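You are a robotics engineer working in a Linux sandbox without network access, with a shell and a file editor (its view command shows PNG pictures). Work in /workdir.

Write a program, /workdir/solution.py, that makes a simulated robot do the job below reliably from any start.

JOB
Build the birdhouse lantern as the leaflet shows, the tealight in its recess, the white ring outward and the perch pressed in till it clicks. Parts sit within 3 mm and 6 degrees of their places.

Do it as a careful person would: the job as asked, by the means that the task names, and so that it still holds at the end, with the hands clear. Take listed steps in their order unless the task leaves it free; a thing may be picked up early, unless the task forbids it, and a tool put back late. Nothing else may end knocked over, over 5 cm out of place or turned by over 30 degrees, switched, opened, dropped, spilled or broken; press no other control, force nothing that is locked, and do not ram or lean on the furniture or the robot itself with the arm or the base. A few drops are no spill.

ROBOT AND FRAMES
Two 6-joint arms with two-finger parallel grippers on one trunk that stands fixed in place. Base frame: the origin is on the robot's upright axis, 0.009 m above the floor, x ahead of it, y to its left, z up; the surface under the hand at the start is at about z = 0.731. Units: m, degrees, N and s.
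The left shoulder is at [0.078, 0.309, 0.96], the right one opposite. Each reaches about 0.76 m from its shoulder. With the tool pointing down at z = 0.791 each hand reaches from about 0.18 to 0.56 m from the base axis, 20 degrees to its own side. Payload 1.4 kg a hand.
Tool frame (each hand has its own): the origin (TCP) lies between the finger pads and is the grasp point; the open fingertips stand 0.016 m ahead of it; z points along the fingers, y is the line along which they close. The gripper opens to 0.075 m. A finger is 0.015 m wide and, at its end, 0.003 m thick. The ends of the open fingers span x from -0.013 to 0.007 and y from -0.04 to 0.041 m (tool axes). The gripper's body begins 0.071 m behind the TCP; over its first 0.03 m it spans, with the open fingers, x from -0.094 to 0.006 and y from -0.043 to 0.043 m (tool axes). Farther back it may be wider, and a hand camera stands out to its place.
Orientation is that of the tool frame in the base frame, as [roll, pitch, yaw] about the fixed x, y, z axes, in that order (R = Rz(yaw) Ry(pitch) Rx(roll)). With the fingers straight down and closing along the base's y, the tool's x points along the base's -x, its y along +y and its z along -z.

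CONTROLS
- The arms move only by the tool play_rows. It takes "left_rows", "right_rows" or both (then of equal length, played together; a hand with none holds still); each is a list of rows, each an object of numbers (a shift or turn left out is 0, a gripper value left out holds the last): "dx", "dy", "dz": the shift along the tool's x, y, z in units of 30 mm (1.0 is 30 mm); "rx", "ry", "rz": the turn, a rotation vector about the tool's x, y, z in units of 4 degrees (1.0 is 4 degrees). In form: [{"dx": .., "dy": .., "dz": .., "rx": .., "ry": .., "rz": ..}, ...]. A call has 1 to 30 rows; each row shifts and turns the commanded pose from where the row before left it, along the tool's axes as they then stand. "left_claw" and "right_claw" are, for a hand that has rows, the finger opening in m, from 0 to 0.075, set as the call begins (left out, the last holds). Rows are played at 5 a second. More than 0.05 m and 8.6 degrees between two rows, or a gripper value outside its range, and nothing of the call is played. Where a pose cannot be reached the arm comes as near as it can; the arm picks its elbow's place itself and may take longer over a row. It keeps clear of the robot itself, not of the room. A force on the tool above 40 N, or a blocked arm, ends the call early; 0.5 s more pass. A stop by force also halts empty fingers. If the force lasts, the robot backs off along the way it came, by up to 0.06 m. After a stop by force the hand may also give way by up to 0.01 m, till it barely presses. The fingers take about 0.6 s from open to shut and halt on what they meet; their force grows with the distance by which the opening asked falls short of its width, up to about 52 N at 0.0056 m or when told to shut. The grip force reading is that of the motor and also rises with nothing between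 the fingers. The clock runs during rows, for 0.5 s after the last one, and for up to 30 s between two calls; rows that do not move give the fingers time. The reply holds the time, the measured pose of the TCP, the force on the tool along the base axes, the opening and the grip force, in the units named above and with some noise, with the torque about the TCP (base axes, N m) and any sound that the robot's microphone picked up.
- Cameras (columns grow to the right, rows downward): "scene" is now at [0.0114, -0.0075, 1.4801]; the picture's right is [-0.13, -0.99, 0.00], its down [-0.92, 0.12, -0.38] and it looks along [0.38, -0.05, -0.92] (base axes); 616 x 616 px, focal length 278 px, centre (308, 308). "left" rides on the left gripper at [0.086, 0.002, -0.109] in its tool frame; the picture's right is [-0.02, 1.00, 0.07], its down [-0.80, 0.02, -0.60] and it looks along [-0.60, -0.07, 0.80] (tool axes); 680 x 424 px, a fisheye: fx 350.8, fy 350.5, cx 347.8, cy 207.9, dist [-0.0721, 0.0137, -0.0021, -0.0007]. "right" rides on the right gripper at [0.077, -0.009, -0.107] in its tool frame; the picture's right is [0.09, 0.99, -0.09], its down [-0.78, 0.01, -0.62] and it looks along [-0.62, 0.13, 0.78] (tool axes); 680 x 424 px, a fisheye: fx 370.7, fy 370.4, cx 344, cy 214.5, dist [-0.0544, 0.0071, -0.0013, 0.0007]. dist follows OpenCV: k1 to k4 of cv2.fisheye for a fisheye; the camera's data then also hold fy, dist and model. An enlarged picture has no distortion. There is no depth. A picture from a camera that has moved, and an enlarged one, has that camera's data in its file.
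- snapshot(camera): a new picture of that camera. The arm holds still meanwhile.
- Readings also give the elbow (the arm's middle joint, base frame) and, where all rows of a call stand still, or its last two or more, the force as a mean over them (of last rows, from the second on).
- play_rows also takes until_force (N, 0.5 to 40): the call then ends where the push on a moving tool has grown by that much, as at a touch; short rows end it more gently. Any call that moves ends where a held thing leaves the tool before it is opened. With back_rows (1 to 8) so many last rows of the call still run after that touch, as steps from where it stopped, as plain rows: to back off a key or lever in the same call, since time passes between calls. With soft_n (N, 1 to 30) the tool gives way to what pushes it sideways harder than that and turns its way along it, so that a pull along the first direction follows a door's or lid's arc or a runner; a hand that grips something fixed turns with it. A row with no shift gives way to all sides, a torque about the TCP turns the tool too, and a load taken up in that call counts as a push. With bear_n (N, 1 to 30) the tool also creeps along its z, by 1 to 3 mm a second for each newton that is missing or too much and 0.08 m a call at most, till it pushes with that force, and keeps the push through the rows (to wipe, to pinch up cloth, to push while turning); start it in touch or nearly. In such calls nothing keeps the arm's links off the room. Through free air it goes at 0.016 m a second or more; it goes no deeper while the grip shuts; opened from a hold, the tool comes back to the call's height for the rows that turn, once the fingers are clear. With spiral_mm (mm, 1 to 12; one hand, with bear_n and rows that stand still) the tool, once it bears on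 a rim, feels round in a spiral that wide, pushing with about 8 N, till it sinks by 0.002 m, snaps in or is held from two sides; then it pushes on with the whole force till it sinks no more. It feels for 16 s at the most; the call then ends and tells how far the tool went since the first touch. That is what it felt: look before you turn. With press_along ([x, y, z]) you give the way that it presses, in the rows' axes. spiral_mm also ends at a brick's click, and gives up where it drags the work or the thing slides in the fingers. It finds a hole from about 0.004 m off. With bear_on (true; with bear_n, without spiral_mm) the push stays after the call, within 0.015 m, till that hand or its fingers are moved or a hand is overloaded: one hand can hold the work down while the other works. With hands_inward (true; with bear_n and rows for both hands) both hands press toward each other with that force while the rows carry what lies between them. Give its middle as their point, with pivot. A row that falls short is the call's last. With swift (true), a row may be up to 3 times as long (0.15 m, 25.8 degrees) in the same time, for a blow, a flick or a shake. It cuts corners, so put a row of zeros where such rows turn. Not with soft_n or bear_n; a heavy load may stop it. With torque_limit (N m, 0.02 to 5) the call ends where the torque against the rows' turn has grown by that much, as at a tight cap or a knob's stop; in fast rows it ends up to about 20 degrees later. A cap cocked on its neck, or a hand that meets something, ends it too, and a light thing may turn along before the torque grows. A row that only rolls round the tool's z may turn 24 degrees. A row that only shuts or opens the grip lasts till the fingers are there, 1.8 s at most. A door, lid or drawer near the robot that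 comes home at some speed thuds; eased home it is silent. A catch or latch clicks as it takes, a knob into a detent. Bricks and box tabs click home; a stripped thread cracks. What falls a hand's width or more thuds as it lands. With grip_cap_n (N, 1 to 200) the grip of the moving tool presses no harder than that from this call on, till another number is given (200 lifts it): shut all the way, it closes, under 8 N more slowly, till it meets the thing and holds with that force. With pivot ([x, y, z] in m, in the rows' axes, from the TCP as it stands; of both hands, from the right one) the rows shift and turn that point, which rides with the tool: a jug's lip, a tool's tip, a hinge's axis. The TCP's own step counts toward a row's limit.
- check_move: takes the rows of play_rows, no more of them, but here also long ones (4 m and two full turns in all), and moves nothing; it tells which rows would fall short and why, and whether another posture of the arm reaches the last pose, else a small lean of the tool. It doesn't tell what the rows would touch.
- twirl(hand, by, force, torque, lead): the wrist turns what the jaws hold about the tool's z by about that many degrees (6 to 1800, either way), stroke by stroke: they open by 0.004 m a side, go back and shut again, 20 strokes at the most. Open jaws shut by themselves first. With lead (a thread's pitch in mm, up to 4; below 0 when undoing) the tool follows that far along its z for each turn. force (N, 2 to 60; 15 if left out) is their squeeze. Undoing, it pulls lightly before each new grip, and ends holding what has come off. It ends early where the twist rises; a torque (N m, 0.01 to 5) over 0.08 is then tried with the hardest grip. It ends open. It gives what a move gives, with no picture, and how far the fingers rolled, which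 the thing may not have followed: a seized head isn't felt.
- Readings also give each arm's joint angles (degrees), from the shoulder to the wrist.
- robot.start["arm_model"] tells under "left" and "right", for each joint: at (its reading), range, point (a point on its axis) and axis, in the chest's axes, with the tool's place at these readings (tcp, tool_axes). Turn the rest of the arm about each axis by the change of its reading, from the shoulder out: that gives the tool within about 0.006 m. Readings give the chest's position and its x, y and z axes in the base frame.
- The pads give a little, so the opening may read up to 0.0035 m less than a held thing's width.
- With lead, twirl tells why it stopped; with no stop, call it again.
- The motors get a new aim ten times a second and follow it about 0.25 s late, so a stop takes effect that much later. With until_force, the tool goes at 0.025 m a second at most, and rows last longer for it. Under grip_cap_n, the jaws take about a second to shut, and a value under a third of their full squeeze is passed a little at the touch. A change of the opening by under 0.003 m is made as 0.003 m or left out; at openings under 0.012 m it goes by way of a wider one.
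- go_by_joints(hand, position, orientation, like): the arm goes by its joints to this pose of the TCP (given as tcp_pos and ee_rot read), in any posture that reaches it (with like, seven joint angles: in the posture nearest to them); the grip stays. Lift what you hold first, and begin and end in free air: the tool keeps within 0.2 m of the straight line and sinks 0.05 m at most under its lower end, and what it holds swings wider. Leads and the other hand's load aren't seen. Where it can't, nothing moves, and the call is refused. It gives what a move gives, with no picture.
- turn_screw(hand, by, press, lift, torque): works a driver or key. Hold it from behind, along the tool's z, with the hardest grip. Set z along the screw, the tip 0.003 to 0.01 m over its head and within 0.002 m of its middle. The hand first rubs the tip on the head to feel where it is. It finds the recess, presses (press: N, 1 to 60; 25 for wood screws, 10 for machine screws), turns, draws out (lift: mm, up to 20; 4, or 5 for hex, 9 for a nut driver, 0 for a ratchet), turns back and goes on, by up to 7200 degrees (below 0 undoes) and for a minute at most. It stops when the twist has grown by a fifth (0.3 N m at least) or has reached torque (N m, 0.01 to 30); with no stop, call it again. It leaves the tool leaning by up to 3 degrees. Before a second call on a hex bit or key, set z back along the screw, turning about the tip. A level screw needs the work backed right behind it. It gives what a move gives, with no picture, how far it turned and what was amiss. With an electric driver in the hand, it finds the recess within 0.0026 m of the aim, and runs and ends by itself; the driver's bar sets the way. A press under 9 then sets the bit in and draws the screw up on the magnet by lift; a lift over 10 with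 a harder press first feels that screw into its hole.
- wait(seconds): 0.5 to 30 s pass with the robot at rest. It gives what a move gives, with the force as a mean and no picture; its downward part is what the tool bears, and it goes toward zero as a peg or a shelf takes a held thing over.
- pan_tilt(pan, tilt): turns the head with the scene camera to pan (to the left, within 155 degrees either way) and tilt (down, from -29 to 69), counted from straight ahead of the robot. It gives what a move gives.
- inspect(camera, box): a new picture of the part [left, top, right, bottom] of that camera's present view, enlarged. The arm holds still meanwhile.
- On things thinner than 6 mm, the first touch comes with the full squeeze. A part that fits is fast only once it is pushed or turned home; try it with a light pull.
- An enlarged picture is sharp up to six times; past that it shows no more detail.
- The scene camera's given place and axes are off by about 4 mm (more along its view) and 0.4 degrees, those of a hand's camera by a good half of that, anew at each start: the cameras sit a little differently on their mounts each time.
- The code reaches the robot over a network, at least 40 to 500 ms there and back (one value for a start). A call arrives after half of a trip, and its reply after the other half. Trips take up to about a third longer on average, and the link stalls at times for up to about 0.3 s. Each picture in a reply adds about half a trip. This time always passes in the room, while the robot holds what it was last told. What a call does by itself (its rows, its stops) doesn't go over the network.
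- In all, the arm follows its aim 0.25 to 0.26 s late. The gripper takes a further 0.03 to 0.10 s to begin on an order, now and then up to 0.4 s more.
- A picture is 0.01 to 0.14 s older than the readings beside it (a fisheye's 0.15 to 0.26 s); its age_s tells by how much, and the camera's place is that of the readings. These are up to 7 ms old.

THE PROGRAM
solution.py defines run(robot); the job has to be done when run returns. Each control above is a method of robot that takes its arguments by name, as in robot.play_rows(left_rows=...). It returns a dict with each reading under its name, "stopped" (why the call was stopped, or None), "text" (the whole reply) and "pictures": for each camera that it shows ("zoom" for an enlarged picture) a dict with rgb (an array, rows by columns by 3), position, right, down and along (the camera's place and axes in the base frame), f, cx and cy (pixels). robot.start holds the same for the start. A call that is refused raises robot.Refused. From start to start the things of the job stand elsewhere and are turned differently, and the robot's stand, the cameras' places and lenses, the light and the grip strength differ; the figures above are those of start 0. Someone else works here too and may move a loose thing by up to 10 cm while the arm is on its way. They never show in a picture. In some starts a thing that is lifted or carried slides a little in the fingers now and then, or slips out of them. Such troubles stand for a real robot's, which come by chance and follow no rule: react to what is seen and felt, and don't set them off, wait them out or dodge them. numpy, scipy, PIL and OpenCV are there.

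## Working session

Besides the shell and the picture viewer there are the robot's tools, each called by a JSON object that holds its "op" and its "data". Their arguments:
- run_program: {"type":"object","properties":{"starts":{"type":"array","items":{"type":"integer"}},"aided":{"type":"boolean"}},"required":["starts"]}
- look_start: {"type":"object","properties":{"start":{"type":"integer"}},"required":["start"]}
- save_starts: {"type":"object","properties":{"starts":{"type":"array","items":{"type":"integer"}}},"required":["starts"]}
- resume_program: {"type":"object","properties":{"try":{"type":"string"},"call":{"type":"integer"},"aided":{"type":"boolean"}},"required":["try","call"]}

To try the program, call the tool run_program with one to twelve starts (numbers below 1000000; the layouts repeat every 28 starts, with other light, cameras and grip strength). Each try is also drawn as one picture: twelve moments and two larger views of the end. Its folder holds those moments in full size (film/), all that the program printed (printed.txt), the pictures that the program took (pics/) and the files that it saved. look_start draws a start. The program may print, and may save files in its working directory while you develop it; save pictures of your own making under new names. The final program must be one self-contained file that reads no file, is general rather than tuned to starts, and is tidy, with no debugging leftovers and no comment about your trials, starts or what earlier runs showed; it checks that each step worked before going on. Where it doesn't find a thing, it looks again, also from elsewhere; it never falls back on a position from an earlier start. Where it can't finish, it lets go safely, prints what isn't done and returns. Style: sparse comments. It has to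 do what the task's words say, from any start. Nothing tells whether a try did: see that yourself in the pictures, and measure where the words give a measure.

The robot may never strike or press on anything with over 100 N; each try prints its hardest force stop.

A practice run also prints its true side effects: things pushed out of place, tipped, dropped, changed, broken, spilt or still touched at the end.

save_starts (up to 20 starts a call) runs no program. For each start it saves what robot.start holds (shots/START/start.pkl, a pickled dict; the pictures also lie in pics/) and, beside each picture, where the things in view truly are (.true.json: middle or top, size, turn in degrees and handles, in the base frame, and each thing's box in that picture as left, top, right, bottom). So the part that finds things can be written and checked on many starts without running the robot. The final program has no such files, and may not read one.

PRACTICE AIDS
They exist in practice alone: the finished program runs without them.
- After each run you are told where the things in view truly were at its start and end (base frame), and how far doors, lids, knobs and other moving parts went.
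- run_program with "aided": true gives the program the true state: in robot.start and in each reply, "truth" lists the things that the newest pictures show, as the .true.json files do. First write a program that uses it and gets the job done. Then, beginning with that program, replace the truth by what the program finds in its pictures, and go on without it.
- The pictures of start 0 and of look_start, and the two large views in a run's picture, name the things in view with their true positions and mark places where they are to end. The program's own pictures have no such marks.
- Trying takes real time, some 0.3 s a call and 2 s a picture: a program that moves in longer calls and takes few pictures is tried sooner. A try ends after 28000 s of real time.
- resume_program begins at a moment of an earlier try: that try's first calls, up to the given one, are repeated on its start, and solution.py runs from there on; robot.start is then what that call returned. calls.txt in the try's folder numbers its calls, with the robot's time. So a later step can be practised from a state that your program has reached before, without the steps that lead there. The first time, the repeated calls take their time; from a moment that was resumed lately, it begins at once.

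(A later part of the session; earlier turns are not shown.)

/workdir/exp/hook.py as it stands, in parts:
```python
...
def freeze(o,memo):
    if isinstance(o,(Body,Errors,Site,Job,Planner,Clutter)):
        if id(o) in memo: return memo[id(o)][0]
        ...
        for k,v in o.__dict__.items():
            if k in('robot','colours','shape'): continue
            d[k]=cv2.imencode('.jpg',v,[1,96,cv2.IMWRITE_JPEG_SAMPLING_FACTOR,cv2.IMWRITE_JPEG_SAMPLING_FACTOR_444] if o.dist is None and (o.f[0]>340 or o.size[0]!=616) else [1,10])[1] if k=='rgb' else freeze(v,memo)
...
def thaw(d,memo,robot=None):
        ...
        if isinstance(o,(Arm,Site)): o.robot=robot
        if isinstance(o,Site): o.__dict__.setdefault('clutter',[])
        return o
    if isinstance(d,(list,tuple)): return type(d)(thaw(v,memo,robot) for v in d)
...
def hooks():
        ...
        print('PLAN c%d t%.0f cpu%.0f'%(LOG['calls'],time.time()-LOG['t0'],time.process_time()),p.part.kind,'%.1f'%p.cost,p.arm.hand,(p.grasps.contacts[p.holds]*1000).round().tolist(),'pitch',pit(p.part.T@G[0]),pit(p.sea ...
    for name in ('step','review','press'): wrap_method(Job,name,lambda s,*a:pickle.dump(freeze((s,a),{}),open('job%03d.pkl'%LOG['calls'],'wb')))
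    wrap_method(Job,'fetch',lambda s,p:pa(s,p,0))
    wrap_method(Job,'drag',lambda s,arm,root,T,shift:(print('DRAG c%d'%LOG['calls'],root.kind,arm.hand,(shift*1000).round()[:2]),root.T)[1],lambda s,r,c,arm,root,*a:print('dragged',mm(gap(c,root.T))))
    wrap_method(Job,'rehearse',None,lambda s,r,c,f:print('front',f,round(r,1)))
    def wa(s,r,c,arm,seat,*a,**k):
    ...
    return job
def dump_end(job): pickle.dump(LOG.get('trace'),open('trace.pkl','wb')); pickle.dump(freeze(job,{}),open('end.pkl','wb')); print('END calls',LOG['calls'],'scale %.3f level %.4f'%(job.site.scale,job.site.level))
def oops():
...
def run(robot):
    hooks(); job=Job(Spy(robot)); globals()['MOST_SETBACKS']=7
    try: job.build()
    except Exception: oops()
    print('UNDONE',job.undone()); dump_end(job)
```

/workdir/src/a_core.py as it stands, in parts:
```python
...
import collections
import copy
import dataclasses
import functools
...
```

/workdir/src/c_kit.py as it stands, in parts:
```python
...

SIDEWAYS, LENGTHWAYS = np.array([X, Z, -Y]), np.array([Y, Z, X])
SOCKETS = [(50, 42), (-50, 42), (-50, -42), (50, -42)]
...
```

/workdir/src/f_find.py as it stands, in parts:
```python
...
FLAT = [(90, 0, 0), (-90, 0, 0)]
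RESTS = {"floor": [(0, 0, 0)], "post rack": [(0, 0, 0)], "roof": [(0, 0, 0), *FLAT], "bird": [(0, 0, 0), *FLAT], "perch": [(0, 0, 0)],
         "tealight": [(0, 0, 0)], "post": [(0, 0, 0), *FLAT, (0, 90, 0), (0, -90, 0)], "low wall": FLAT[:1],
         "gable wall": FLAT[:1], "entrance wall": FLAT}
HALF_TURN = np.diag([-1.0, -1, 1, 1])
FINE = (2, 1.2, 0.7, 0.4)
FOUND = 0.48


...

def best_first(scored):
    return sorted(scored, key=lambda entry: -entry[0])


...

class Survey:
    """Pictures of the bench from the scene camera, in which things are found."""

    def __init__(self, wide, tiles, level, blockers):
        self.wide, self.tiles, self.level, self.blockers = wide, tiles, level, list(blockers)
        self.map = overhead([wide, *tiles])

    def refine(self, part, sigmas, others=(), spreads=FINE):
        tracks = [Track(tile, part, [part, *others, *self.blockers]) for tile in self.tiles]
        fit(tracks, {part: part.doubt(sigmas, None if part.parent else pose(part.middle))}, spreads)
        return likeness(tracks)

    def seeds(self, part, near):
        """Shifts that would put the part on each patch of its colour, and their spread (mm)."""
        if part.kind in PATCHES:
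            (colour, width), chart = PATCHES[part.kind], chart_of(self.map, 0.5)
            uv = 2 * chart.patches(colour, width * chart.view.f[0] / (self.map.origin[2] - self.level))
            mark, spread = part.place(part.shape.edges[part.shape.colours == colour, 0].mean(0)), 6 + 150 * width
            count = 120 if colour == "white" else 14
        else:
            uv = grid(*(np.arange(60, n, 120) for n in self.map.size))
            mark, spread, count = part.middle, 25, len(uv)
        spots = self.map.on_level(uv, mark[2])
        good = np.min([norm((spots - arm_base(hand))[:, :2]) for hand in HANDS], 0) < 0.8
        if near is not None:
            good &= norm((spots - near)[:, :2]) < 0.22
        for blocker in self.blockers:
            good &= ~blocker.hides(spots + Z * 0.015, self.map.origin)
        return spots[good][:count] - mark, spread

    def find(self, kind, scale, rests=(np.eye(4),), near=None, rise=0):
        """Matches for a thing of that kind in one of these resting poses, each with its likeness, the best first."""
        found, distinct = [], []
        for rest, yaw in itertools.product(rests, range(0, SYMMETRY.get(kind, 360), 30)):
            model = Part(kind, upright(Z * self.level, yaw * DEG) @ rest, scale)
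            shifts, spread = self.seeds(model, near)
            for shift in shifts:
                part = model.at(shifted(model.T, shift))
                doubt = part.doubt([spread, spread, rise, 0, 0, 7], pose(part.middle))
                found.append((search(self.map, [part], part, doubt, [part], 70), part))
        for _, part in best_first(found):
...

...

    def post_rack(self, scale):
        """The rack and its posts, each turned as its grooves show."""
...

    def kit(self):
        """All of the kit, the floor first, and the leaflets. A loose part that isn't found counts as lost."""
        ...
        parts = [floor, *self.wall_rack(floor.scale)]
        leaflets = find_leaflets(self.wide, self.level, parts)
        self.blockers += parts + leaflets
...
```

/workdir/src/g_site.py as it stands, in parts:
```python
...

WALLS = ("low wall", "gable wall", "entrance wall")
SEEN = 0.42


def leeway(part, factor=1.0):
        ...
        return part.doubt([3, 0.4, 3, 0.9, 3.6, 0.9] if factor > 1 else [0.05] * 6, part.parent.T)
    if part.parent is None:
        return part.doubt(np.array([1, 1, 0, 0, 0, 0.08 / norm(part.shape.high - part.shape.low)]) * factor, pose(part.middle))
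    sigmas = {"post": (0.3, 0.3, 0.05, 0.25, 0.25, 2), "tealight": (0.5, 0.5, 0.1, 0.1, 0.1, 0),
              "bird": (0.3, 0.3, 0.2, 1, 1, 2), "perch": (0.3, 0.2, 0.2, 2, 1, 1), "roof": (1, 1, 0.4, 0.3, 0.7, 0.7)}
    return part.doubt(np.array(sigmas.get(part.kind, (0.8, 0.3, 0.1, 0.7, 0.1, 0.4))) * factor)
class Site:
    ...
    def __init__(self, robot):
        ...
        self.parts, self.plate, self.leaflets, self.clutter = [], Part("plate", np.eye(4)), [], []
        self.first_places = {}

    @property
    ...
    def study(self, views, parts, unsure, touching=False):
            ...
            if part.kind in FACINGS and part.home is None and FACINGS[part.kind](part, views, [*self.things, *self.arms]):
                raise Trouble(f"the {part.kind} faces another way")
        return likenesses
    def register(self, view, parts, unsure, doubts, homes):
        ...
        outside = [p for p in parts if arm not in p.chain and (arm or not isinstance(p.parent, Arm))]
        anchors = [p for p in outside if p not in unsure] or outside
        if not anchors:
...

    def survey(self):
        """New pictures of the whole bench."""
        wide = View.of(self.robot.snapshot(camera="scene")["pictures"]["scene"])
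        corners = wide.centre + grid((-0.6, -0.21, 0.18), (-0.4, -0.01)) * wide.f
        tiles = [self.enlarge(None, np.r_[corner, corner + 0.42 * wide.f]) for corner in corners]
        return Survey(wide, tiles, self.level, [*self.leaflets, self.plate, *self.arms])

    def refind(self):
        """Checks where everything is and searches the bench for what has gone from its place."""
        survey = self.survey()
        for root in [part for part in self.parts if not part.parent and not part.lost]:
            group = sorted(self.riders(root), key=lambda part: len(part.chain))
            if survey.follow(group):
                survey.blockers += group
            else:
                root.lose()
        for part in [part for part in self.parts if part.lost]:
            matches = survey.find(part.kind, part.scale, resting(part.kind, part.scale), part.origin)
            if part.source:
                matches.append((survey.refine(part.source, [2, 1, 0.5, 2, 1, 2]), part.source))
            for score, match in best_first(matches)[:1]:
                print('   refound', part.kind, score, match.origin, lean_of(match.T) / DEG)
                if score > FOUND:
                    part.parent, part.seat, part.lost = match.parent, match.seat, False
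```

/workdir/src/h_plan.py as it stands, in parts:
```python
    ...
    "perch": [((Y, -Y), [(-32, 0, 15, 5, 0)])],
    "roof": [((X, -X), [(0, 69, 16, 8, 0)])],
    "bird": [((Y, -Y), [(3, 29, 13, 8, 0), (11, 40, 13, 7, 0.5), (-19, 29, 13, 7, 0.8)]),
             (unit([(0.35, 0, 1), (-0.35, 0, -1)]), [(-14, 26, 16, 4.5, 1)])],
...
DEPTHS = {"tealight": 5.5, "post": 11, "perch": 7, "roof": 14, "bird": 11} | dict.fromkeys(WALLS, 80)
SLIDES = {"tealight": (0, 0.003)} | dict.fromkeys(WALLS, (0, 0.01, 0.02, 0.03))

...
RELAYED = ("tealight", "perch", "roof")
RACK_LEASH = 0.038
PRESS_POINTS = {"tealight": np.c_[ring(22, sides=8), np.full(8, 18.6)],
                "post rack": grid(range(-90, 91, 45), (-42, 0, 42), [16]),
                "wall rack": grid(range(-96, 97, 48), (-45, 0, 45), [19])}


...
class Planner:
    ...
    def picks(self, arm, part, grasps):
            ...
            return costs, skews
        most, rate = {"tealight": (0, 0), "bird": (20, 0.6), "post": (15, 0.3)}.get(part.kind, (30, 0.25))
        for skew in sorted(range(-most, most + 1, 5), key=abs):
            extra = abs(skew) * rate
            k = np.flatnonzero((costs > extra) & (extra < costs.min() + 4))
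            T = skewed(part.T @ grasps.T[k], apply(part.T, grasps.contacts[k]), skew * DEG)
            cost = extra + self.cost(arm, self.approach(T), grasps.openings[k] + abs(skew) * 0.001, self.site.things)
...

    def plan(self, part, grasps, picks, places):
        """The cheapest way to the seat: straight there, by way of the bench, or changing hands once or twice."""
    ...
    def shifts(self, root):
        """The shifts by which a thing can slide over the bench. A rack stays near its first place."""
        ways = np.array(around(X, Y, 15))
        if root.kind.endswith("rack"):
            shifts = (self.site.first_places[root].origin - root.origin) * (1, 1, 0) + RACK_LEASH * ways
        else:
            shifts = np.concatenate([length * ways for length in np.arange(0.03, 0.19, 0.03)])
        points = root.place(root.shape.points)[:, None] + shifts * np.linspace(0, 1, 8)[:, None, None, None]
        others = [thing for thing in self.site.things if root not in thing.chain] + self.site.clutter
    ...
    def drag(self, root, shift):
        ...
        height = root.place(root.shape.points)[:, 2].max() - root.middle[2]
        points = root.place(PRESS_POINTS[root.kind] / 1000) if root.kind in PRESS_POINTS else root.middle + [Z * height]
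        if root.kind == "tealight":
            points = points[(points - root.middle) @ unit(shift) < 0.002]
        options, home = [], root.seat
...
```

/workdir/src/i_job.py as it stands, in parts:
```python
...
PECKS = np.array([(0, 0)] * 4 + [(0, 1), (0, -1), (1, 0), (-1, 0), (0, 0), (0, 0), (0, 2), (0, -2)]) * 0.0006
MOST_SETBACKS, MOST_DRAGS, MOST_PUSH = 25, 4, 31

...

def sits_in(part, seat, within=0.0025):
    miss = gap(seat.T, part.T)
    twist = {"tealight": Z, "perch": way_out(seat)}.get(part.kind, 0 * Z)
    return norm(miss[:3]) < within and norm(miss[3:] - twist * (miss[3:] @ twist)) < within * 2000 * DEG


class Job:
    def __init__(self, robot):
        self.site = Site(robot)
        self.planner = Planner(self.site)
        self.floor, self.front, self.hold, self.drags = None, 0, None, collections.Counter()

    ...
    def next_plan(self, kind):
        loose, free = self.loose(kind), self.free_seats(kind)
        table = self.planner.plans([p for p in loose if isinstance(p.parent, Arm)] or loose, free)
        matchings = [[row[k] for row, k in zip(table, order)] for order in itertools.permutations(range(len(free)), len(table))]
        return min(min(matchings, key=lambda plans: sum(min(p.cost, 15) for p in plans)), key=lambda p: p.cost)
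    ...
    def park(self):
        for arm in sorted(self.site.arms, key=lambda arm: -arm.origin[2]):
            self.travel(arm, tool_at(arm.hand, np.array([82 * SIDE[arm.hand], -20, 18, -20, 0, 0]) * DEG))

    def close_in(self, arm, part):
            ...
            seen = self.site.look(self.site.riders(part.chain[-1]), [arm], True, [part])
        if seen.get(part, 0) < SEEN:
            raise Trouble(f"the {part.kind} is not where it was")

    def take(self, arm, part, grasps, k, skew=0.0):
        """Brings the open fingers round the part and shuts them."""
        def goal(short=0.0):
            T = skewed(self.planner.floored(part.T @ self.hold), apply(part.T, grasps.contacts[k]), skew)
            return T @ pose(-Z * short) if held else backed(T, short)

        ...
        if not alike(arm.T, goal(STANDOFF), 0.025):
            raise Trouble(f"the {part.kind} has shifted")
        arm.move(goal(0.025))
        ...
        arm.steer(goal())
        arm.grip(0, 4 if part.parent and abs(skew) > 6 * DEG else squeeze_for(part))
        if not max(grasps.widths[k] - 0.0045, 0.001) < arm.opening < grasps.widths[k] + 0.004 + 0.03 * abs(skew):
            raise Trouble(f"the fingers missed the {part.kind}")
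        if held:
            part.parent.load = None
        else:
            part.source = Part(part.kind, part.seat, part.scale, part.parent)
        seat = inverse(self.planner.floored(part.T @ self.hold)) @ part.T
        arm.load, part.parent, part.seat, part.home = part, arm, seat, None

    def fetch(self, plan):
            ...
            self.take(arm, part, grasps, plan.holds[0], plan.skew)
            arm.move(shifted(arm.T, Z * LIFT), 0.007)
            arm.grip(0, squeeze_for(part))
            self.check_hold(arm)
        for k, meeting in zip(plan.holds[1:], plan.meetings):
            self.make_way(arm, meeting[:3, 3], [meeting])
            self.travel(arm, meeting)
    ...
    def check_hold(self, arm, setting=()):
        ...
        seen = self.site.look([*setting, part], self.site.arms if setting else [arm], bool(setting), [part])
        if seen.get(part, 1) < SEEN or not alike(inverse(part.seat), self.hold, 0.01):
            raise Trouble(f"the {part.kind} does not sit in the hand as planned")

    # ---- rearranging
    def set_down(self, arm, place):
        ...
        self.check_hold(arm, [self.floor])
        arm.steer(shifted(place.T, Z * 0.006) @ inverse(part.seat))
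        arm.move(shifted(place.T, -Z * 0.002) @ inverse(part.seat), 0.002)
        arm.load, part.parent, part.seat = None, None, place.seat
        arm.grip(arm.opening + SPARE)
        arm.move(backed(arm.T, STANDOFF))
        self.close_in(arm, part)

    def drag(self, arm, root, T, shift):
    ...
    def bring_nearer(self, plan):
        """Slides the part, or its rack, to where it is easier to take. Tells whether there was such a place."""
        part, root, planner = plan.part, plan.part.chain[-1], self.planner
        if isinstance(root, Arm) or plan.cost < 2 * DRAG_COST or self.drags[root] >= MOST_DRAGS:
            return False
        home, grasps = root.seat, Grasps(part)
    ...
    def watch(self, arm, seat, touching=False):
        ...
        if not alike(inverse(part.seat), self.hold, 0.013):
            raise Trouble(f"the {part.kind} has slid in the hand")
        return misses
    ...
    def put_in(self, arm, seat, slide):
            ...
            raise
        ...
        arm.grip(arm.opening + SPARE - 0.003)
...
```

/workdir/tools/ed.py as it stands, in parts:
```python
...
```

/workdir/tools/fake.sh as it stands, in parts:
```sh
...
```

```bash
cd /workdir && cat > tmp/e2.py <<'E'
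import sys,re; sys.path.insert(0,'/workdir/tools')
from ed import sub
for f in 'g_site','h_plan','i_job':
    s=open(f'/workdir/src/{f}.py').read(); s=re.sub(r'isinstance\((\w+)\.parent, Arm\)',r'\1.held',s); open(f'/workdir/src/{f}.py','w').write(s)
s=open('/workdir/src/f_find.py').read()
a=s.index('class Survey'); b=s.index('    def post_rack')
s=s[:a]+'''class Survey:
    """A map of the bench and sharper tiles of it, all seen from one point, in which things are found."""

    def __init__(self, whole, tiles, level, blockers, unchanged=None):
        self.map, self.tiles, self.level, self.blockers, self.unchanged = whole, tiles, level, list(blockers), unchanged

    def same_as(self, other, part):
        """Whether the other survey shows the same as this one where the part would be."""
        points = 0.8 * part.place(part.shape.points) + 0.2 * part.middle
        now, then = (sample(survey.map.colours, survey.map.project(points)[None])[0] for survey in (self, other))
        return np.mean((norm(now - then) < 14) & in_sight(self.map, points, self.blockers)) > 0.7

    def refine(self, part, sigmas, others=(), riders=()):
        group = [part, *riders]
        tracks = [Track(tile, member, [*group, *others, *self.blockers]) for tile in self.tiles for member in group]
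        fit(tracks, {part: spread_of(part, sigmas)}, FINE)
        return likeness(tracks)

    def match(self, part, sigmas, riders=()):
        """Fits a thing, with what rides on it, from within these spreads. Gives their likeness."""
        search(self.map, [part, *riders], part, spread_of(part, sigmas), [part, *riders, *self.blockers], 90)
        return self.refine(part, np.minimum(sigmas, 3), (), riders)

    def openness(self, part):
        """A factor that is below 1 for a match that would be mostly hidden."""
        shown = sum(Track(tile, part, [part, *self.blockers]).extent for tile in self.tiles)
        return min(1.5 * shown / max(Track(self.map, part, [part]).extent, 2 * norm(part.shape.high - part.shape.low)), 1)

    def seeds(self, part):
        """Shifts that would put the part on each patch of its colour, and their spread (mm)."""
        if part.kind in PATCHES:
            (colour, width), chart = PATCHES[part.kind], chart_of(self.map, 0.5)
            uv = 2 * chart.patches(colour, width * chart.view.f[0] / (self.map.origin[2] - self.level))
            mark, spread = part.place(part.shape.edges[part.shape.colours == colour, 0].mean(0)), 6 + 150 * width
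            count = 120 if colour == "white" else 14
        else:
            uv = grid(*(np.arange(60, n, 120) for n in self.map.size))
            mark, spread, count = part.middle, 25, len(uv)
        spots = self.map.on_level(uv, mark[2])
        near = np.min([norm((spots - arm_base(hand))[:, :2]) for hand in HANDS], 0) < 0.8
        return spots[near & in_sight(self.map, spots + Z * 0.02, self.blockers)][:count] - mark, spread

    def distinct(self, found, count=8):
        kept = []
        for _, part in best_first(found):
            if len(kept) < count and all(norm(part.corners - p.corners).max() > 0.006 for p in kept):
                if not (self.unchanged and self.unchanged(part)):
                    kept.append(part)
        return kept

    def rate(self, part, sigmas):
        score = self.refine(part, sigmas)
        if part.kind in FACINGS and FACINGS[part.kind](part, self.tiles, [part, *self.blockers]):
            score = self.refine(part, sigmas)
        return score * self.openness(part), part

    def find(self, kind, scale, rests=(np.eye(4),), rise=0):
        """Matches for a thing of that kind in one of these resting poses, each with its likeness, the best first."""
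        found = []
        for rest, yaw in itertools.product(rests, range(0, 360 if lean_of(rests[-1]) else SYMMETRY.get(kind, 360), 30)):
            model = Part(kind, upright(Z * self.level, yaw * DEG) @ rest, scale)
            shifts, spread = self.seeds(model)
            for shift in shifts:
                part = model.at(shifted(model.T, shift))
                found.append((search(self.map, [part], part, spread_of(part, [spread, spread, rise, 0, 0, 7]), [part], 70), part))
        return best_first(self.rate(part, [3, 3, rise, 0, 0, 4]) for part in self.distinct(found))

    def settle(self, part):
        """Moves a match along the line of sight till it rests on the bench or on something there."""
        shifts = np.arange(0.08, -0.25, -0.002)[:, None] * unit(part.middle - self.map.origin)
        points = part.place(part.shape.points) + shifts[:, None]
        gaps = np.min([points[..., 2] - self.level] + [b.distance(points) + 0.002 for b in self.blockers], (0, 2))
        part.put(shifted(part.T, shifts[(gaps > -0.001).argmax()]))

    def find_askew(self, near):
        """Matches that lie any way up, about where this one is."""
        found, centre, reach = [], near.shape.corners.mean(0) * near.scale, 130 * norm(near.shape.high - near.shape.low)
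        for R in Rotation.random(400, 0).as_matrix():
            part = near.at(pose(near.middle - R @ centre, R))
            found.append((search(self.map, [part], part, spread_of(part, [reach, reach, 0, 9, 9, 9]), [part], 36), part))
        matches = self.distinct(found, 16)
        for part in matches:
            part.askew = True
            for sigmas in ([4, 4, 4, 5, 5, 5], [2, 2, 2, 2, 2, 2]):
                self.settle(part)
                self.match(part, sigmas)
            self.settle(part)
        return [self.rate(part, [1, 1, 1, 2, 2, 2]) for part in matches]

    def sightings(self, part):
        """Batches of matches for a lost part: in its rack or old place, resting on the bench, and lying anyhow."""
        for haunt in part.haunts:
            match = Part(part.kind, haunt.seat, part.scale, haunt.parent)
            sigmas = [4, 0.3, 0, 4, 0, 0.5] if haunt.parent and part.kind in WALLS else [2, 2, 0, 0, 0, 4]
            if haunt.parent and haunt.chain[-1].kind == "floor":
                match, sigmas = part.at(haunt.T), [4, 4, 8, 4, 4, 4]
                match.askew = True
            self.match(match, sigmas)
            yield [self.rate(match, np.minimum(sigmas, 1))]
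        level = self.find(part.kind, part.scale, resting(part.kind, part.scale))
        yield level
        for k, (_, match) in enumerate(level):
            if all(norm(match.middle - other.middle) > 0.05 for _, other in level[:k]):
                yield [(score - 0.06, askew) for score, askew in self.find_askew(match)]

    def follow(self, root, riders):
        """Whether a thing is where it was. A rack or the floor is followed up to a hand's length."""
        home, trials, carrier = root.seat, [(FOUND, root.seat)], root.kind not in RESTS
        for spread, swing, yaw in [(3, 2, 0)] + [(40, 10, yaw) for yaw in (0, 40, -40)] * carrier:
            if best_first(trials)[0][0] < SURE:
                root.seat = home @ upright(0 * Z, yaw * DEG)
                trials.append((self.match(root, [spread, spread, 0, 0, 0, swing], riders), root.seat))
        score, root.seat = best_first(trials)[0]
        return score > FOUND or carrier or self.openness(root) < 0.5

'''+s[b:]
open('/workdir/src/f_find.py','w').write(s)
sub('src/f_find.py','''    def kit(self):''','''    def kit(self, wide):''')
sub('src/f_find.py','''find_leaflets(self.wide,''','''find_leaflets(wide,''')
sub('src/f_find.py','''FOUND = 0.48
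''','''FOUND, SURE = 0.48, 0.7
''')
sub('src/f_find.py','''RESTS = {"floor": [(0, 0, 0)], "post rack": [(0, 0, 0)], "roof": [(0, 0, 0), *FLAT], "bird": [(0, 0, 0), *FLAT], "perch": [(0, 0, 0)],
         "tealight": [(0, 0, 0)], "post": [(0, 0, 0), *FLAT, (0, 90, 0), (0, -90, 0)], "low wall": FLAT[:1],
         "gable wall": FLAT[:1], "entrance wall": FLAT}
''','''RESTS = (dict.fromkeys(("tealight", "perch"), [(0, 0, 0)]) | dict.fromkeys(WALLS, FLAT[:1])
         | dict.fromkeys(("post", "roof", "bird"), [(0, 0, 0), *FLAT]))
''')
sub('src/g_site.py','''WALLS = ("low wall", "gable wall", "entrance wall")
''','')
sub('src/c_kit.py','''SIDEWAYS, LENGTHWAYS =''','''WALLS = ("low wall", "gable wall", "entrance wall")
SIDEWAYS, LENGTHWAYS =''')
sub('src/f_find.py','''def best_first(scored):''','''def spread_of(part, sigmas):
    """A doubt along the part's own axes if it has a seat, and along those of the bench if it lies free."""
    return part.doubt(sigmas, None if part.parent else pose(part.middle))


def best_first(scored):''')
# ---- site
s=open('/workdir/src/g_site.py').read()
a=s.index('    def survey(self)')
s=s[:a]+'''    def survey(self):
        """New pictures of the whole bench."""
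        wide = self.head = View.of(self.robot.snapshot(camera="scene")["pictures"]["scene"])
        corners = wide.centre + grid((-0.6, -0.21, 0.18), (-0.4, -0.01)) * wide.f
        tiles = [self.enlarge(None, np.r_[corner, corner + 0.42 * wide.f]) for corner in corners]
        return Survey(overhead([wide, *tiles]), tiles, self.level, [*self.leaflets, self.plate, *self.arms])

    def find_kit(self):
        """Finds the parts, with the head turned to either side if need be."""
        pan, tilt = self.robot.start["head pan, tilt"]
        for aside in (14, -14, None):
            survey = self.first_survey = self.survey()
            try:
                self.parts, self.leaflets = survey.kit(self.head)
                break
            except Trouble:
                if aside is None:
                    raise
                self.robot.pan_tilt(pan=pan + aside, tilt=tilt)
        self.clutter, self.scale = [Clutter(survey)], self.parts[0].scale
        self.first_places = {part: part.at(part.T) for part in self.parts if not part.parent and not part.lost}

    def recheck(self):
        """Surveys the bench anew. What has gone from its place counts as lost."""
        survey = self.survey()
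        for root in [part for part in self.parts if not part.parent and not part.lost]:
            riders = [part for part in self.riders(root) if part is not root]
            if survey.follow(root, riders):
                survey.blockers += [root, *riders]
            else:
                root.lose()
        for part in [part for part in self.parts if part.parent and not part.held and part.kind not in HIDDEN]:
            probe = copy.copy(part)
            if survey.openness(probe) > 0.7 and survey.match(probe, [3, 1, 1, 3, 1, 3]) < GONE:
                survey.blockers.remove(part)
                part.lose()
        return survey

    def glance(self, arm):
        """Surveys of what the arm's camera sees to either side."""
        blockers, (width, height) = [*(thing for thing in self.things if not thing.lost), *self.arms], arm.lens.size
        views = [self.enlarge(arm, (left, 0, left + 0.9 * height, 0.9 * height)) for left in (0, width - 0.9 * height)]
        return [Survey(view, [view], self.level, blockers) for view in views]
'''
open('/workdir/src/g_site.py','w').write(s)
sub('src/g_site.py','''SEEN = 0.42
''','''SEEN, GONE = 0.42, 0.3
HIDDEN = ("tealight", "perch")
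''')
sub('src/g_site.py','''        self.first_places = {}
''','''        self.first_survey, self.first_places = None, {}
''')
sub('src/g_site.py','''    if part.parent is None:
        return part.doubt(np.array([1, 1, 0, 0, 0, 0.08 / norm(part.shape.high - part.shape.low)]) * factor, pose(part.middle))
''','''    if part.parent is None:
        swing = 0.08 / norm(part.shape.high - part.shape.low)
        return spread_of(part, np.array([1.5, 1.5, 2, *[0.6 + swing] * 3] if part.askew else [1, 1, 0, 0, 0, swing]) * factor)
''')
sub('src/g_site.py','''if p not in unsure] or outside''','''if p not in unsure] or [p for p in outside if not p.askew]''')
sub('src/g_site.py','''raise Trouble(f"the {part.kind} faces another way")''','''raise Surprise(f"the {part.kind} faces another way")''')
E
python3 tmp/e2.py
```

```text
(no output)
```

```bash
cd /workdir && cat > tmp/e3.py <<'E'
import sys,re; sys.path.insert(0,'/workdir/tools')
from ed import sub
sub('src/f_find.py','''        for rest, yaw in itertools.product(rests, range(0, 360 if lean_of(rests[-1]) else SYMMETRY.get(kind, 360), 30)):
''','''        for rest, yaw in [(T, yaw) for T in rests for yaw in range(0, 360 if lean_of(T) else SYMMETRY.get(kind, 360), 30)]:
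''')
sub('src/f_find.py','''        """Whether a thing is where it was. A rack or the floor is followed up to a hand's length."""
        home, trials, carrier = root.seat, [(FOUND, root.seat)], root.kind not in RESTS
        for spread, swing, yaw in [(3, 2, 0)] + [(40, 10, yaw) for yaw in (0, 40, -40)] * carrier:
''','''        """Whether a thing is seen where it was. A rack or the floor is followed up to a hand's length."""
        home, trials = root.seat, [(FOUND, root.seat)]
        for spread, swing, yaw in [(3, 2, 0)] + [(40, 10, yaw) for yaw in (0, 40, -40) if root.kind not in RESTS]:
''')
sub('src/f_find.py','''        return score > FOUND or carrier or self.openness(root) < 0.5
''','''        return score > FOUND
''')
sub('src/g_site.py','''        survey = self.survey()
        for root in [part for part in self.parts if not part.parent and not part.lost]:
            riders = [part for part in self.riders(root) if part is not root]
            if survey.follow(root, riders):
                survey.blockers += [root, *riders]
            else:
                root.lose()
        for part in [part for part in self.parts if part.parent and not part.held and part.kind not in HIDDEN]:
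''','''        survey, seated = self.survey(), []
        for root in [part for part in self.parts if not part.parent and not part.lost]:
            riders = [part for part in self.riders(root) if part is not root]
            if survey.follow(root, riders):
                seated += [part for part in riders if part.kind not in ("tealight", "perch")]
            elif root.kind in RESTS and survey.openness(root) > 0.5:
                root.lose()
                continue
            survey.blockers += [root, *riders]
        for part in seated:
''')
sub('src/g_site.py','''HIDDEN = ("tealight", "perch")
''','')
# ---- planner
sub('src/h_plan.py','''SLIDES = {"tealight": (0, 0.003)}''','''SLIDES = {"tealight": (0.0015, 0.003)}''')
sub('src/h_plan.py','''        most, rate = {"tealight": (0, 0), "bird": (20, 0.6), "post": (15, 0.3)}.get(part.kind, (30, 0.25))
        for skew in sorted(range(-most, most + 1, 5), key=abs):
            extra = abs(skew) * rate
''','''        most, rate = {"tealight": (0, 0), "bird": (20, 0.6), "post": (15, 0.3)}.get(part.kind, (30, 0.25))
        turned = gap(self.site.first_places[part.parent].T, part.parent.T)[5] / DEG if part.parent else 0
        for skew in sorted(range(-most, most + 1, 5), key=abs):
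            extra = np.inf if skew and part.parent and abs(turned + skew) > MOST_RACK_TURN else abs(skew) * rate
''')
sub('src/h_plan.py','''RACK_LEASH = 0.038
PRESS_POINTS = {"tealight": np.c_[ring(22, sides=8), np.full(8, 18.6)],
                "post rack": grid(range(-90, 91, 45), (-42, 0, 42), [16]),
                "wall rack": grid(range(-96, 97, 48), (-45, 0, 45), [19])}
''','''MOST_RACK_TURN = 26
''')
sub('src/h_plan.py','''        """The shifts by which a thing can slide over the bench. A rack stays near its first place."""
        ways = np.array(around(X, Y, 15))
        if root.kind.endswith("rack"):
            shifts = (self.site.first_places[root].origin - root.origin) * (1, 1, 0) + RACK_LEASH * ways
        else:
            shifts = np.concatenate([length * ways for length in np.arange(0.03, 0.19, 0.03)])
''','''        """The shifts by which a thing can slide over the bench."""
        shifts = np.array([length * way for length in np.arange(0.03, 0.19, 0.03) for way in around(X, Y, 15)])
''')
sub('src/h_plan.py','''        points = root.place(PRESS_POINTS[root.kind] / 1000) if root.kind in PRESS_POINTS else root.middle + [Z * height]
        if root.kind == "tealight":
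''','''        points = root.middle + [Z * height]
        if root.kind == "tealight":
            points = root.place(np.c_[ring(22, sides=8), np.full(8, 18.6)] / 1000)
''')
sub('src/h_plan.py','''    "roof": [((X, -X), [(0, 69, 16, 8, 0)])],
''','''    "roof": [((X, -X), [(0, 69, 16, 8, 0)]),
             *((unit([(0.7 * side, 0, 1), (-0.7 * side, 0, -1)]), [(66 * side, 9.7, 4.6, 8, 7)]) for side in (1, -1))],
''')
sub('src/h_plan.py','''    def plan(self, part, grasps, picks, places):''','''    def free_place(self, arm):
        """A place on the bench where the arm can lay its load as it holds it."""
        part, things = arm.load, [thing for thing in self.site.things if not thing.held]
        options = grid(np.arange(0.26, 0.57, 0.05), np.arange(-0.4, 0.41, 0.05), range(-60, 61, 30), (50, 70, 90), (-90, 0, 90))
        T = pose(options[:, :3] * (1, 1, 0), attitudes(*options[:, 2:].T))
        points, (middles, radii) = apply(T @ part.seat, part.shape.points * part.scale), hand_balls(arm.opening + SPARE)
        rise = self.site.level - np.minimum(points[..., 2].min(1), (apply(T, middles)[..., 2] - radii).min(1) - 0.005)
        T, points = shifted(T, rise[:, None] * Z), points[:, ::3] + rise[:, None, None] * Z
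        crowded = np.min([thing.distance(points).min(1) for thing in things + self.site.clutter], 0) < 0.015
        cost = 40 * points[..., 2].mean(1) + 20 * (crowded | ~self.site.on_bench(points).all(1))
        cost += self.cost(arm, self.approach(T), arm.opening + SPARE, things)
        if not np.isfinite(cost.min()):
            raise Trouble(f"there is no place for the {part.kind}")
        return part.at(T[cost.argmin()] @ part.seat)

    def plan(self, part, grasps, picks, places):''')
# ---- job
J='src/i_job.py'
sub(J,'''def sits_in(part, seat, within=0.0025):
    miss = gap(seat.T, part.T)
    twist = {"tealight": Z, "perch": way_out(seat)}.get(part.kind, 0 * Z)
    return norm(miss[:3]) < within and norm(miss[3:] - twist * (miss[3:] @ twist)) < within * 2000 * DEG
''','''def sits_in(part, seat):
    miss = gap(seat.T, part.T)
    return norm(miss[:3]) < 0.0028 and norm(miss[3:] * (1, 1, part.kind != "tealight")) < 6 * DEG
''')
sub(J,'''            self.travel(arm, tool_at(arm.hand, np.array([82 * SIDE[arm.hand], -20, 18, -20, 0, 0]) * DEG))
''','''            swing, lift = (35, -5) if arm.load else (82, -20)
            self.travel(arm, tool_at(arm.hand, np.array([swing * SIDE[arm.hand], lift, -2 - lift, -20, 0, 0]) * DEG))
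''')
sub(J,'''        if seen.get(part, 0) < SEEN:
            raise Trouble(f"the {part.kind} is not where it was")
''','''        if seen.get(part, 0) < SEEN:
            self.miss(part, f"the {part.kind} is not where it was")

    def miss(self, part, reason):
        if not part.held:
            part.lose()
        raise Trouble(reason)
''')
sub(J,'''raise Trouble(f"the {part.kind} has shifted")''','''raise Surprise(f"the {part.kind} has shifted")''')
sub(J,'''        arm.grip(0, 4 if part.parent and abs(skew) > 6 * DEG else squeeze_for(part))
''','''        if abs(skew) > 6 * DEG:
            arm.grip(0, 7)
        arm.grip(0, squeeze_for(part))
''')
sub(J,'''            raise Trouble(f"the fingers missed the {part.kind}")
        if held:
            part.parent.load = None
        else:
            part.source = Part(part.kind, part.seat, part.scale, part.parent)
        seat = inverse(self.planner.floored(part.T @ self.hold)) @ part.T
        arm.load, part.parent, part.seat, part.home = part, arm, seat, None
''','''            self.miss(part, f"the fingers missed the {part.kind}")
        if part.kind in WALLS and not held:
            part.chain[-1].put(skewed(part.chain[-1].T, apply(part.T, grasps.contacts[k]), skew))
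        part.lodge(arm, inverse(self.planner.floored(part.T @ self.hold)) @ part.T)
''')
sub(J,'''            arm.move(shifted(arm.T, Z * LIFT), 0.007)
            arm.grip(0, squeeze_for(part))
            self.check_hold(arm)
''','''            arm.move(shifted(arm.T, Z * LIFT), 0.007)
            for seat, *_ in self.seats(part.kind):
                self.draw_back(arm, seat)
            self.check_hold(arm)
''')
sub(J,'''        if seen.get(part, 1) < SEEN or not alike(inverse(part.seat), self.hold, 0.01):
            raise Trouble(f"the {part.kind} does not sit in the hand as planned")
''','''        if seen.get(part, 1) < SEEN or not alike(inverse(part.seat), self.hold, 0.01):
            raise Surprise(f"the {part.kind} does not sit in the hand as planned")
''')
sub(J,'''        arm.steer(shifted(place.T, Z * 0.006) @ inverse(part.seat))
        arm.move(shifted(place.T, -Z * 0.002) @ inverse(part.seat), 0.002)
        arm.load, part.parent, part.seat = None, None, place.seat
        arm.grip(arm.opening + SPARE)
        arm.move(backed(arm.T, STANDOFF))
        self.close_in(arm, part)
''','''        self.release(arm, place)
        self.close_in(arm, part)

    def release(self, arm, place):
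        arm.steer(shifted(place.T, Z * 0.006) @ inverse(arm.load.seat))
        arm.move(shifted(place.T, -Z * 0.002) @ inverse(arm.load.seat), 0.002)
        arm.load.lodge(None, place.seat)
        arm.grip(arm.opening + SPARE)
        arm.move(backed(arm.T, STANDOFF))

    def lay_aside(self, arm):
        """Lays the arm's load on the bench however it hangs in the fingers."""
        part, place = arm.load, self.planner.free_place(arm)
        above = shifted(place.T, Z * HOVER) @ inverse(part.seat)
        self.make_way(arm, place.origin, [above])
        self.travel(arm, above)
        self.release(arm, place)
        part.lose()
''')
sub(J,'''        """Slides the part, or its rack, to where it is easier to take. Tells whether there was such a place."""
        part, root, planner = plan.part, plan.part.chain[-1], self.planner
        if isinstance(root, Arm) or plan.cost < 2 * DRAG_COST or self.drags[root] >= MOST_DRAGS:
''','''        """Slides the part to where it is easier to take. Tells whether there was such a place."""
        part, root, planner = plan.part, plan.part, self.planner
        if part.parent or part.askew or plan.cost < 2 * DRAG_COST or self.drags[root] >= MOST_DRAGS:
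''')
sub(J,'''raise Trouble(f"the {part.kind} has slid in the hand")''','''raise Surprise(f"the {part.kind} has slid in the hand")''')
s=open('/workdir/'+J).read()
a=s.index('        arm.load, part.parent, part.seat, part.home = None, seat.parent')
s=s[:a]+'''        part.lodge(seat.parent, seat.seat, seat.seat)
        arm.grip(arm.opening + SPARE - 0.003)
        arm.move(backed(arm.T, 0.035))
        for again in (False, True):
            if again:
                part.seat = seat.seat
                self.make_way(arm.other, part.middle, [])
            seen = self.site.look(self.house(), self.site.arms, again, [part])
            if part.kind == "perch" or seen.get(part, 0) > SEEN and sits_in(part, seat):
                return
        self.miss(part, f"the {part.kind} did not stay in its place")

    # ---- searching

    def surveys(self, first):
        """The given survey, then those that the hands' cameras make from above the bench."""
        yield first
        for arm in [arm for arm in self.site.arms if not arm.load]:
            for swing in np.array([20, -15, -50]) * SIDE[arm.hand] * DEG:
                with contextlib.suppress(Trouble):
                    self.travel(arm, upright(arm_base(arm.hand), swing) @ pose(X * 0.42, DOWN))
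                    yield from self.site.glance(arm)
            self.park()

    def hunt(self, part, scene):
        """Searches for a lost part, first in the scene camera's survey. What has lain still all along can't be it."""
        found = [(FOUND, None)]
        for survey in self.surveys(scene):
            survey.unchanged = functools.partial(scene.same_as, self.site.first_survey) if part.haunts else None
            for batch in survey.sightings(part):
                found = best_first(found + batch)
                if found[0][0] > SURE:
                    return found[0][1]
        return found[0][1]

    def review(self):
        """Backs off and finds out how things stand."""
        for arm in self.site.arms:
            if not arm.load and arm.squeezing and arm.opening > 0.001:
                arm.grip(arm.opening + 0.012)
        self.park()
        scene = self.site.recheck()
        for part in [part for part in self.site.parts if part.lost]:
            if match := self.hunt(part, scene):
                part.lodge(match.parent, match.seat)
                part.askew, part.signs = match.askew, match.signs
                scene.blockers.append(part)

    # ---- the course of the work

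    def step(self, kind):
        """Does the next thing that gets a part of this kind nearer to its place."""
        if all(part.lost for part in self.loose(kind)):
            raise Trouble(f"the {kind} is not to be found")
        if kind == "entrance wall" and not self.front:
            self.front = min((1, -1), key=self.rehearse)
        plan = self.next_plan(kind)
        if self.bring_nearer(plan):
            return
        if not np.isfinite(plan.cost):
            if plan.part.held:
                self.lay_aside(plan.part.parent)
            raise Trouble(f"there is no way to take the {kind} to its place")
        try:
            arm = self.fetch(plan)
            if plan.seat.parent:
                self.put_in(arm, plan.seat, plan.slide)
                self.planner.flops.clear()
            else:
                self.set_down(arm, plan.seat)
        except Trouble as trouble:
            if not isinstance(trouble, Surprise):
                self.planner.flops.append(self.hold)
            raise

    def undone(self):
        return [kind for kind in ORDER if not self.floor or self.loose(kind)]

    def build(self):
        self.park()
        self.site.find_kit()
        self.floor = self.site.parts[0]
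        for arm in self.site.arms:
            self.site.calibrate(arm)
        setbacks, sure = collections.Counter(), not any(part.lost for part in self.site.parts)
        while self.undone() or not sure:
            try:
                if sure:
                    self.step(self.undone()[0])
                    sure = bool(self.undone())
                else:
                    self.review()
                    sure = True
            except self.mishaps as mishap:
                print("Setback:", mishap)
                setbacks[str(mishap)] += 1
                if setbacks[str(mishap)] > MOST_REPEATS or setbacks.total() > MOST_SETBACKS:
                    raise
                sure = isinstance(mishap, Surprise)

    def stand_down(self):
        """Empties the hands and takes them clear of the bench."""
        for arm in self.site.arms:
            with contextlib.suppress(*self.mishaps):
                if arm.load:
                    self.lay_aside(arm)
                elif arm.squeezing:
                    arm.grip(arm.opening + 0.012)
        with contextlib.suppress(*self.mishaps):
            self.park()


def run(robot):
    job = Job(robot)
    try:
        job.build()
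    except job.mishaps as mishap:
        print("Giving up:", mishap)
    finally:
        job.stand_down()
    print("Not in place: " + ", ".join(job.undone()) if job.undone() else "The lantern is built.")
'''
open('/workdir/'+J,'w').write(s)
sub(J,'''        self.planner = Planner(self.site)
''','''        self.planner, self.mishaps = Planner(self.site), (Trouble, robot.Refused, ValueError)
''')
sub(J,'''MOST_SETBACKS, MOST_DRAGS, MOST_PUSH = 25, 4, 31''','''MOST_SETBACKS, MOST_REPEATS, MOST_DRAGS, MOST_PUSH = 30, 6, 4, 31''')
sub(J,'''        loose, free = self.loose(kind), self.free_seats(kind)
        table = self.planner.plans([p for p in loose if p.held] or loose, free)
''','''        loose, free = self.loose(kind), self.free_seats(kind)
        table = self.planner.plans([p for p in loose if p.held] or [p for p in loose if not p.lost] or loose, free)
''')
sub('src/a_core.py','import copy\n','import contextlib\nimport copy\n')
# dev hook
sub('exp/hook.py',"if isinstance(o,(Body,Errors,Site,Job,Planner,Clutter)):","if isinstance(o,(Body,Errors,Site,Job,Planner,Clutter,Survey)):")
sub('exp/hook.py',"if k in('robot','colours','shape'): continue","if k in('robot','colours','shape','mishaps','unchanged') or k=='tiles' or k=='first_survey' and not memo.get('full'): continue")
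sub('exp/hook.py',"        if isinstance(o,Site): o.__dict__.setdefault('clutter',[])","        if isinstance(o,Site): o.__dict__.setdefault('clutter',[])\n        if isinstance(o,Job): o.mishaps=(Trouble,)")
sub('exp/hook.py',"pickle.dump(freeze((s,a),{}),open('job","pickle.dump(freeze((s,a),{'full':1}),open('job")
sub('exp/hook.py',"pickle.dump(freeze(job,{}),open('end","pickle.dump(freeze(job,{'full':1}),open('end")
sub('exp/hook.py',"    wrap_method(Job,'rehearse'","""    def ha(s,m,c,part,scene): print('HUNT c%d'%LOG['calls'],part.kind,*LOG.pop('sight',[]),*((m.parent and m.parent.kind,(m.middle*1000).round(),'lean %.0f'%(lean_of(m.T)/DEG),'askew'*m.askew) if m else ['NONE']),'%.0fs'%(time.process_time()-c))
    wrap_method(Job,'hunt',lambda *a:time.process_time(),ha)
    def sightings(s,part,old=Survey.sightings):
        LOG.setdefault('sight',[]).append('/')
        for b in old(s,part): LOG['sight'].append('%.0f'%(100*max([q for q,_ in b],default=0))); yield b
    Survey.sightings=sightings
    wrap_method(Job,'lay_aside',lambda s,a:print('ASIDE c%d'%LOG['calls'],a.load.kind))
    wrap_method(Job,'rehearse'""")
sub('exp/hook.py',"""    hooks(); job=Job(Spy(robot)); globals()['MOST_SETBACKS']=7
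    try: job.build()
    except Exception: oops()
""","""    hooks(); job=Job(Spy(robot)); job.mishaps=(Trouble,); globals().update(MOST_SETBACKS=9,MOST_REPEATS=2)
    try: job.build()
    except Exception: oops()
    try: job.stand_down()
    except Exception: oops()
""")
sub('tools/dev.py',"return Survey(w,tiles,level or z0,[Part('plate',np.eye(4))]),L,P,sc,s","S=Survey(overhead([w,*tiles]),tiles,level or z0,[Part('plate',np.eye(4))]); S.wide=w\n    return S,L,P,sc,s")
sub('tmp/surv.py',"S.kit()","S.kit(w)")
sub('tmp/fake.py',"Site.refind=lambda *a:None","Site.recheck=lambda *a:None")
E
python3 tmp/e3.py && python3 --version && time tools/fake.sh
```

```text
Python 3.13.15
0 t p p po:l3.4(30,30 sk-5) po:r5.1(60,60 sk-5) l l en:r2.8(0,0 sk5) g DRAG(per -7 -28) pe:r_4.2(0,0) pe:r2.9(40,40) r bi:r>6.3(30,-10) 56s
1 t p p p p l l en:l4.6(-50,-50 sk5 sl20) ga:r>4.8(-60,20) pe:l_4.6(0,0) pe:r3.1(40,40) r b 25s
2 t p p p po:l2.1(40,40) lo:r3.9(30,30 sk10) l en:r5.1(60,60 sk15) ga:r3.5(50,50) pe:r_6.3(0,0) pe:r3.0(0,0) tightl-5 r tightl-1 bi:r>>8.9(30,20) 46s
3 t p p p p l l en:r5.5(50,50 sk-5) g <<THERE IS NO WAY TO TAKE THE PERCH TO ITS PLACE>> r b 32s
4 t p p p p l l en:l2.9(60,60) ga:r3.6(40,40 sk10) pe:r2.6(40,40) r bi:r>6.1(30,-50) 32s
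5 t p p p p l l en:l>>8.0(70,30) ga:r4.2(70,70 sk-15) pe:r_6.4(30,30) pe:r3.0(-10,-10) r b 33s
6 t p po:r3.7(60,60) po:r6.8(70,70) po:l7.1(70,70 sk-5) l lo:r>5.3(-40,40 sl10) e g pe:r_4.5(0,0) pe:l2.8(40,40) r bi:l>6.0(30,80) 32s
7 t p p p p l l en:r>>7.8(50,60) g pe:l_8.6(30,30) pe:r5.1(10,10) r b 37s
8 t p p p po:l6.4(50,50 sk-5) l lo:r2.8(30,30 sl20) en:r2.0(30,30) g pe:l3.9(40,40) r bi:l1.5(30,30) 21s
9 t p p p p l lo:l4.6(-30,-30 sl10) e g pe:r3.3(40,40) r bi:l>6.3(-10,-20) 23s
10 t p p p p lo:r4.6(50,50 sk-15) lo:r3.2(60,60 sl20) en:r>>11.8(70,70 sk-5 sl10) ga:r6.5(70,70 sk-5) pe:r_8.9(20,20) pe:l5.4(10,10) r bi:r3.5(50,50) 31s
11 DRAG(tea -75 -129) te:r3.8(40,40 sl3) p p p po:l>>9.6(50,50) l l e g pe:r_6.3(0,0) pe:l4.5(40,40) r DRAG(bir -31 -115) b 60s
12 t p p p p lo:r2.7(40,40 sl10) lo:l2.5(60,60 sl10) en:l>>11.4(40,50 sk5) ga:r4.5(60,60 sk15) pe:r_8.3(30,30) pe:l4.8(10,10) r bi:l>>9.1(20,30) 34s
13 t p p p p l lo:r3.8(50,50 sk-10) en:r4.2(70,70 sk-15) ga:r4.1(70,70) pe:l_6.6(20,20) p r b 23s
14 t p p p p lo:r3.2(50,50 sl30) lo:l5.4(40,40 sk15) en:r>4.6(50,60) g pe:r3.2(-10,-10) r b 22s
15 t p p p p lo:r4.9(50,50 sk-5) lo:l8.9(60,60 sk-20 sl10) e <<THERE IS NO WAY TO TAKE THE GABLE WALL TO ITS PLACE>> pe:l3.7(40,40) r b 18s
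16 t p p p p l lo:r2.1(-20,-20 sl10) en:r5.6(50,50 sk-20) g DRAG(per -14 25) pe:r_4.9(0,0) pe:l1.6(40,40) r b 38s
17 te:l3.7(50,50 sl3) p p p p l l e g pe:r_4.1(0,0) p r bi:r4.8(10,10 sk5) 22s
18 t p p p p lo:r8.0(70,70 sk-5 sl30) <<THERE IS NO WAY TO TAKE THE LOW WALL TO ITS PLACE>> en:l11.7(70,70 sk-20) ga:r5.7(60,60 sk15) pe:r2.8(40,40) <<THERE IS NO WAY TO TAKE THE ROOF TO ITS PLACE>> bi:r1.8(40,40) 24s
19 t p p p p l l en:r4.4(0,0) g pe:r1.6(40,40) r b 22s
20 t p p po:r7.9(50,50 sk-15) po:l>>9.1(40,60) l lo:r5.2(40,40 sl30) en:r>5.7(-20,60) ga:r2.2(50,50 sk-5) pe:r2.8(40,40) r bi:l3.3(50,50) 22s
21 t p po:l2.8(50,50) po:l8.0(70,70 sk5) po:l>>9.7(70,50) l lo:r>5.2(-40,50 sl10) e g pe:r_4.7(0,0) p r bi:l>5.6(-20,80) 32s
22 DRAG(tea -120 0) t p p p p lo:r3.8(30,30 sk-10) l en:l9.6(70,70 sk25) <<THERE IS NO WAY TO TAKE THE GABLE WALL TO ITS PLACE>> DRAG(per 0 -60) pe:r_4.8(20,20) pe:r2.8(40,40) r b 79s
23 t p p p p l lo:l1.8(40,40 sl10) e g pe:l1.8(40,40) r DRAG(bir 25 14) bi:r1.9(40,40) 29s
24 t p po:r2.0(60,60) po:l5.9(50,50 sk10) po:l>>10.0(50,40 sk-5) l l e ga:r3.9(60,60) pe:r4.4(40,40 sk-5) ro:l_3.0(20,20) r bi:l>6.3(-10,10) 26s
25 t p p p po:l>>7.9(50,50) l lo:r>4.3(-50,50) en:r>>7.7(10,40) g pe:r2.2(-10,-10) ro:l2.1(60,60) DRAG(bir -21 21) b 44s
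26 DRAG(tea -45 0) DRAG(tea -60 0) te:l3.1(40,40 sl3) p p p p l l en:r>>10.0(-20,20 sk-5) g DRAG(per -7 28) pe:r_8.0(20,20) pe:r3.7(0,0) tightl-4 r <<NO CLEAR WAY FOR THE LEFT HAND>> DRAG(bir -23 86) bi:r2.6(50,50) 147s
27 t p p p po:l1.7(0,0) l l en:r2.0(30,30) g pe:l6.5(-10,-10 sk15) r DRAG(bir -7 -28) bi:l3.7(10,10) 29s
real	9m14.000s
user	17m4.191s
sys	0m7.048s
```

```bash
cd /workdir && grep -H "DRAG\|dragged" runs/03[5-9]*/log.txt | cut -c6-100; cat tools/maps.py | head -30; python3 tools/maps.py 3 15 18 22 26 10
```

```text
038_start22/log.txt:DRAG c17 tealight left [-58.  16.]
038_start22/log.txt:dragged [13.6 4.9 -2.0 | 0.0 -0.0 -13.7]
038_start22/log.txt:DRAG c37 tealight left [-60.   0.]
038_start22/log.txt:dragged [-58.4 -0.6 -1.3 | -0.0 0.0 0.8]
039_start21/log.txt:DRAG c178 post rack left [-35.   9.]
039_start21/log.txt:dragged [1.0 0.6 -0.3 | 0.0 -0.0 0.1]
039_start21/log.txt:DRAG c198 post rack left [-36.   8.]
039_start21/log.txt:dragged [0.1 0.1 -0.3 | 0.0 -0.0 0.2]
039_start21/log.txt:DRAG c218 post rack left [-36.   8.]
039_start21/log.txt:dragged [0.0 0.2 -0.2 | 0.0 -0.0 0.1]
039_start21/log.txt:DRAG c239 post rack left [-36.   8.]
039_start21/log.txt:dragged [-0.6 0.3 -0.0 | 0.0 -0.0 0.0]
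039_start5/log.txt:DRAG c742 perch right [ 58. -16.]
039_start5/log.txt:dragged [59.5 -15.7 -0.0 | 0.0 0.0 1.0]
exec(open('/workdir/tools/dev.py').read())
ims=[]
col={'floor':(60,80,140),'post rack':(120,190,220),'wall rack':(120,190,220),'post':(0,0,0),'low wall':(150,160,0),'gable wall':(0,140,0),'entrance wall':(0,200,255),'roof':(30,30,200),'bird':(255,80,0),'tealight':(150,150,150),'perch':(200,0,200)}
for s in [int(a) for a in sys.argv[1:]] or range(28):
    P,sc,z0=truth_parts(s); k=300; im=np.full((int(.66*k),int(1.36*k),3),255,'u1')
    px=lambda p:np.stack([(0.68-p[...,1])*k,(0.78-p[...,0])*k],-1).astype('i4')
    for h in HANDS: cv2.circle(im,tuple(map(int,px(arm_base(h)))),int(.52*k),(200,200,200),1);cv2.circle(im,tuple(map(int,px(arm_base(h)))),int(.68*k),(220,220,220),1)
    for p in P.values():
        cv2.fillConvexPoly(im,cv2.convexHull(px(p.corners)),col[p.kind])
    f=P['floor']; a=px(f.place([[-.06,0,0],[.06,0,0]])); cv2.line(im,tuple(map(int,a[0])),tuple(map(int,a[1])),(255,255,255),2)
    for n,v in (('perch',[.05,0,0]),('bird',[.06,0,0]),('entrance wall',[0,-.03,0]),('roof',[0,.07,0])):
        a=px(P[n].place([[0,0,0],v])); cv2.line(im,tuple(map(int,a[0])),tuple(map(int,a[1])),(0,0,0),1)
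    cv2.putText(im,str(s),(3,18),0,0.7,(0,0,0),2); im[-1]=0; im[:,-1]=0; ims.append(im)
mont(ims,'tmp/a.png',4)
```

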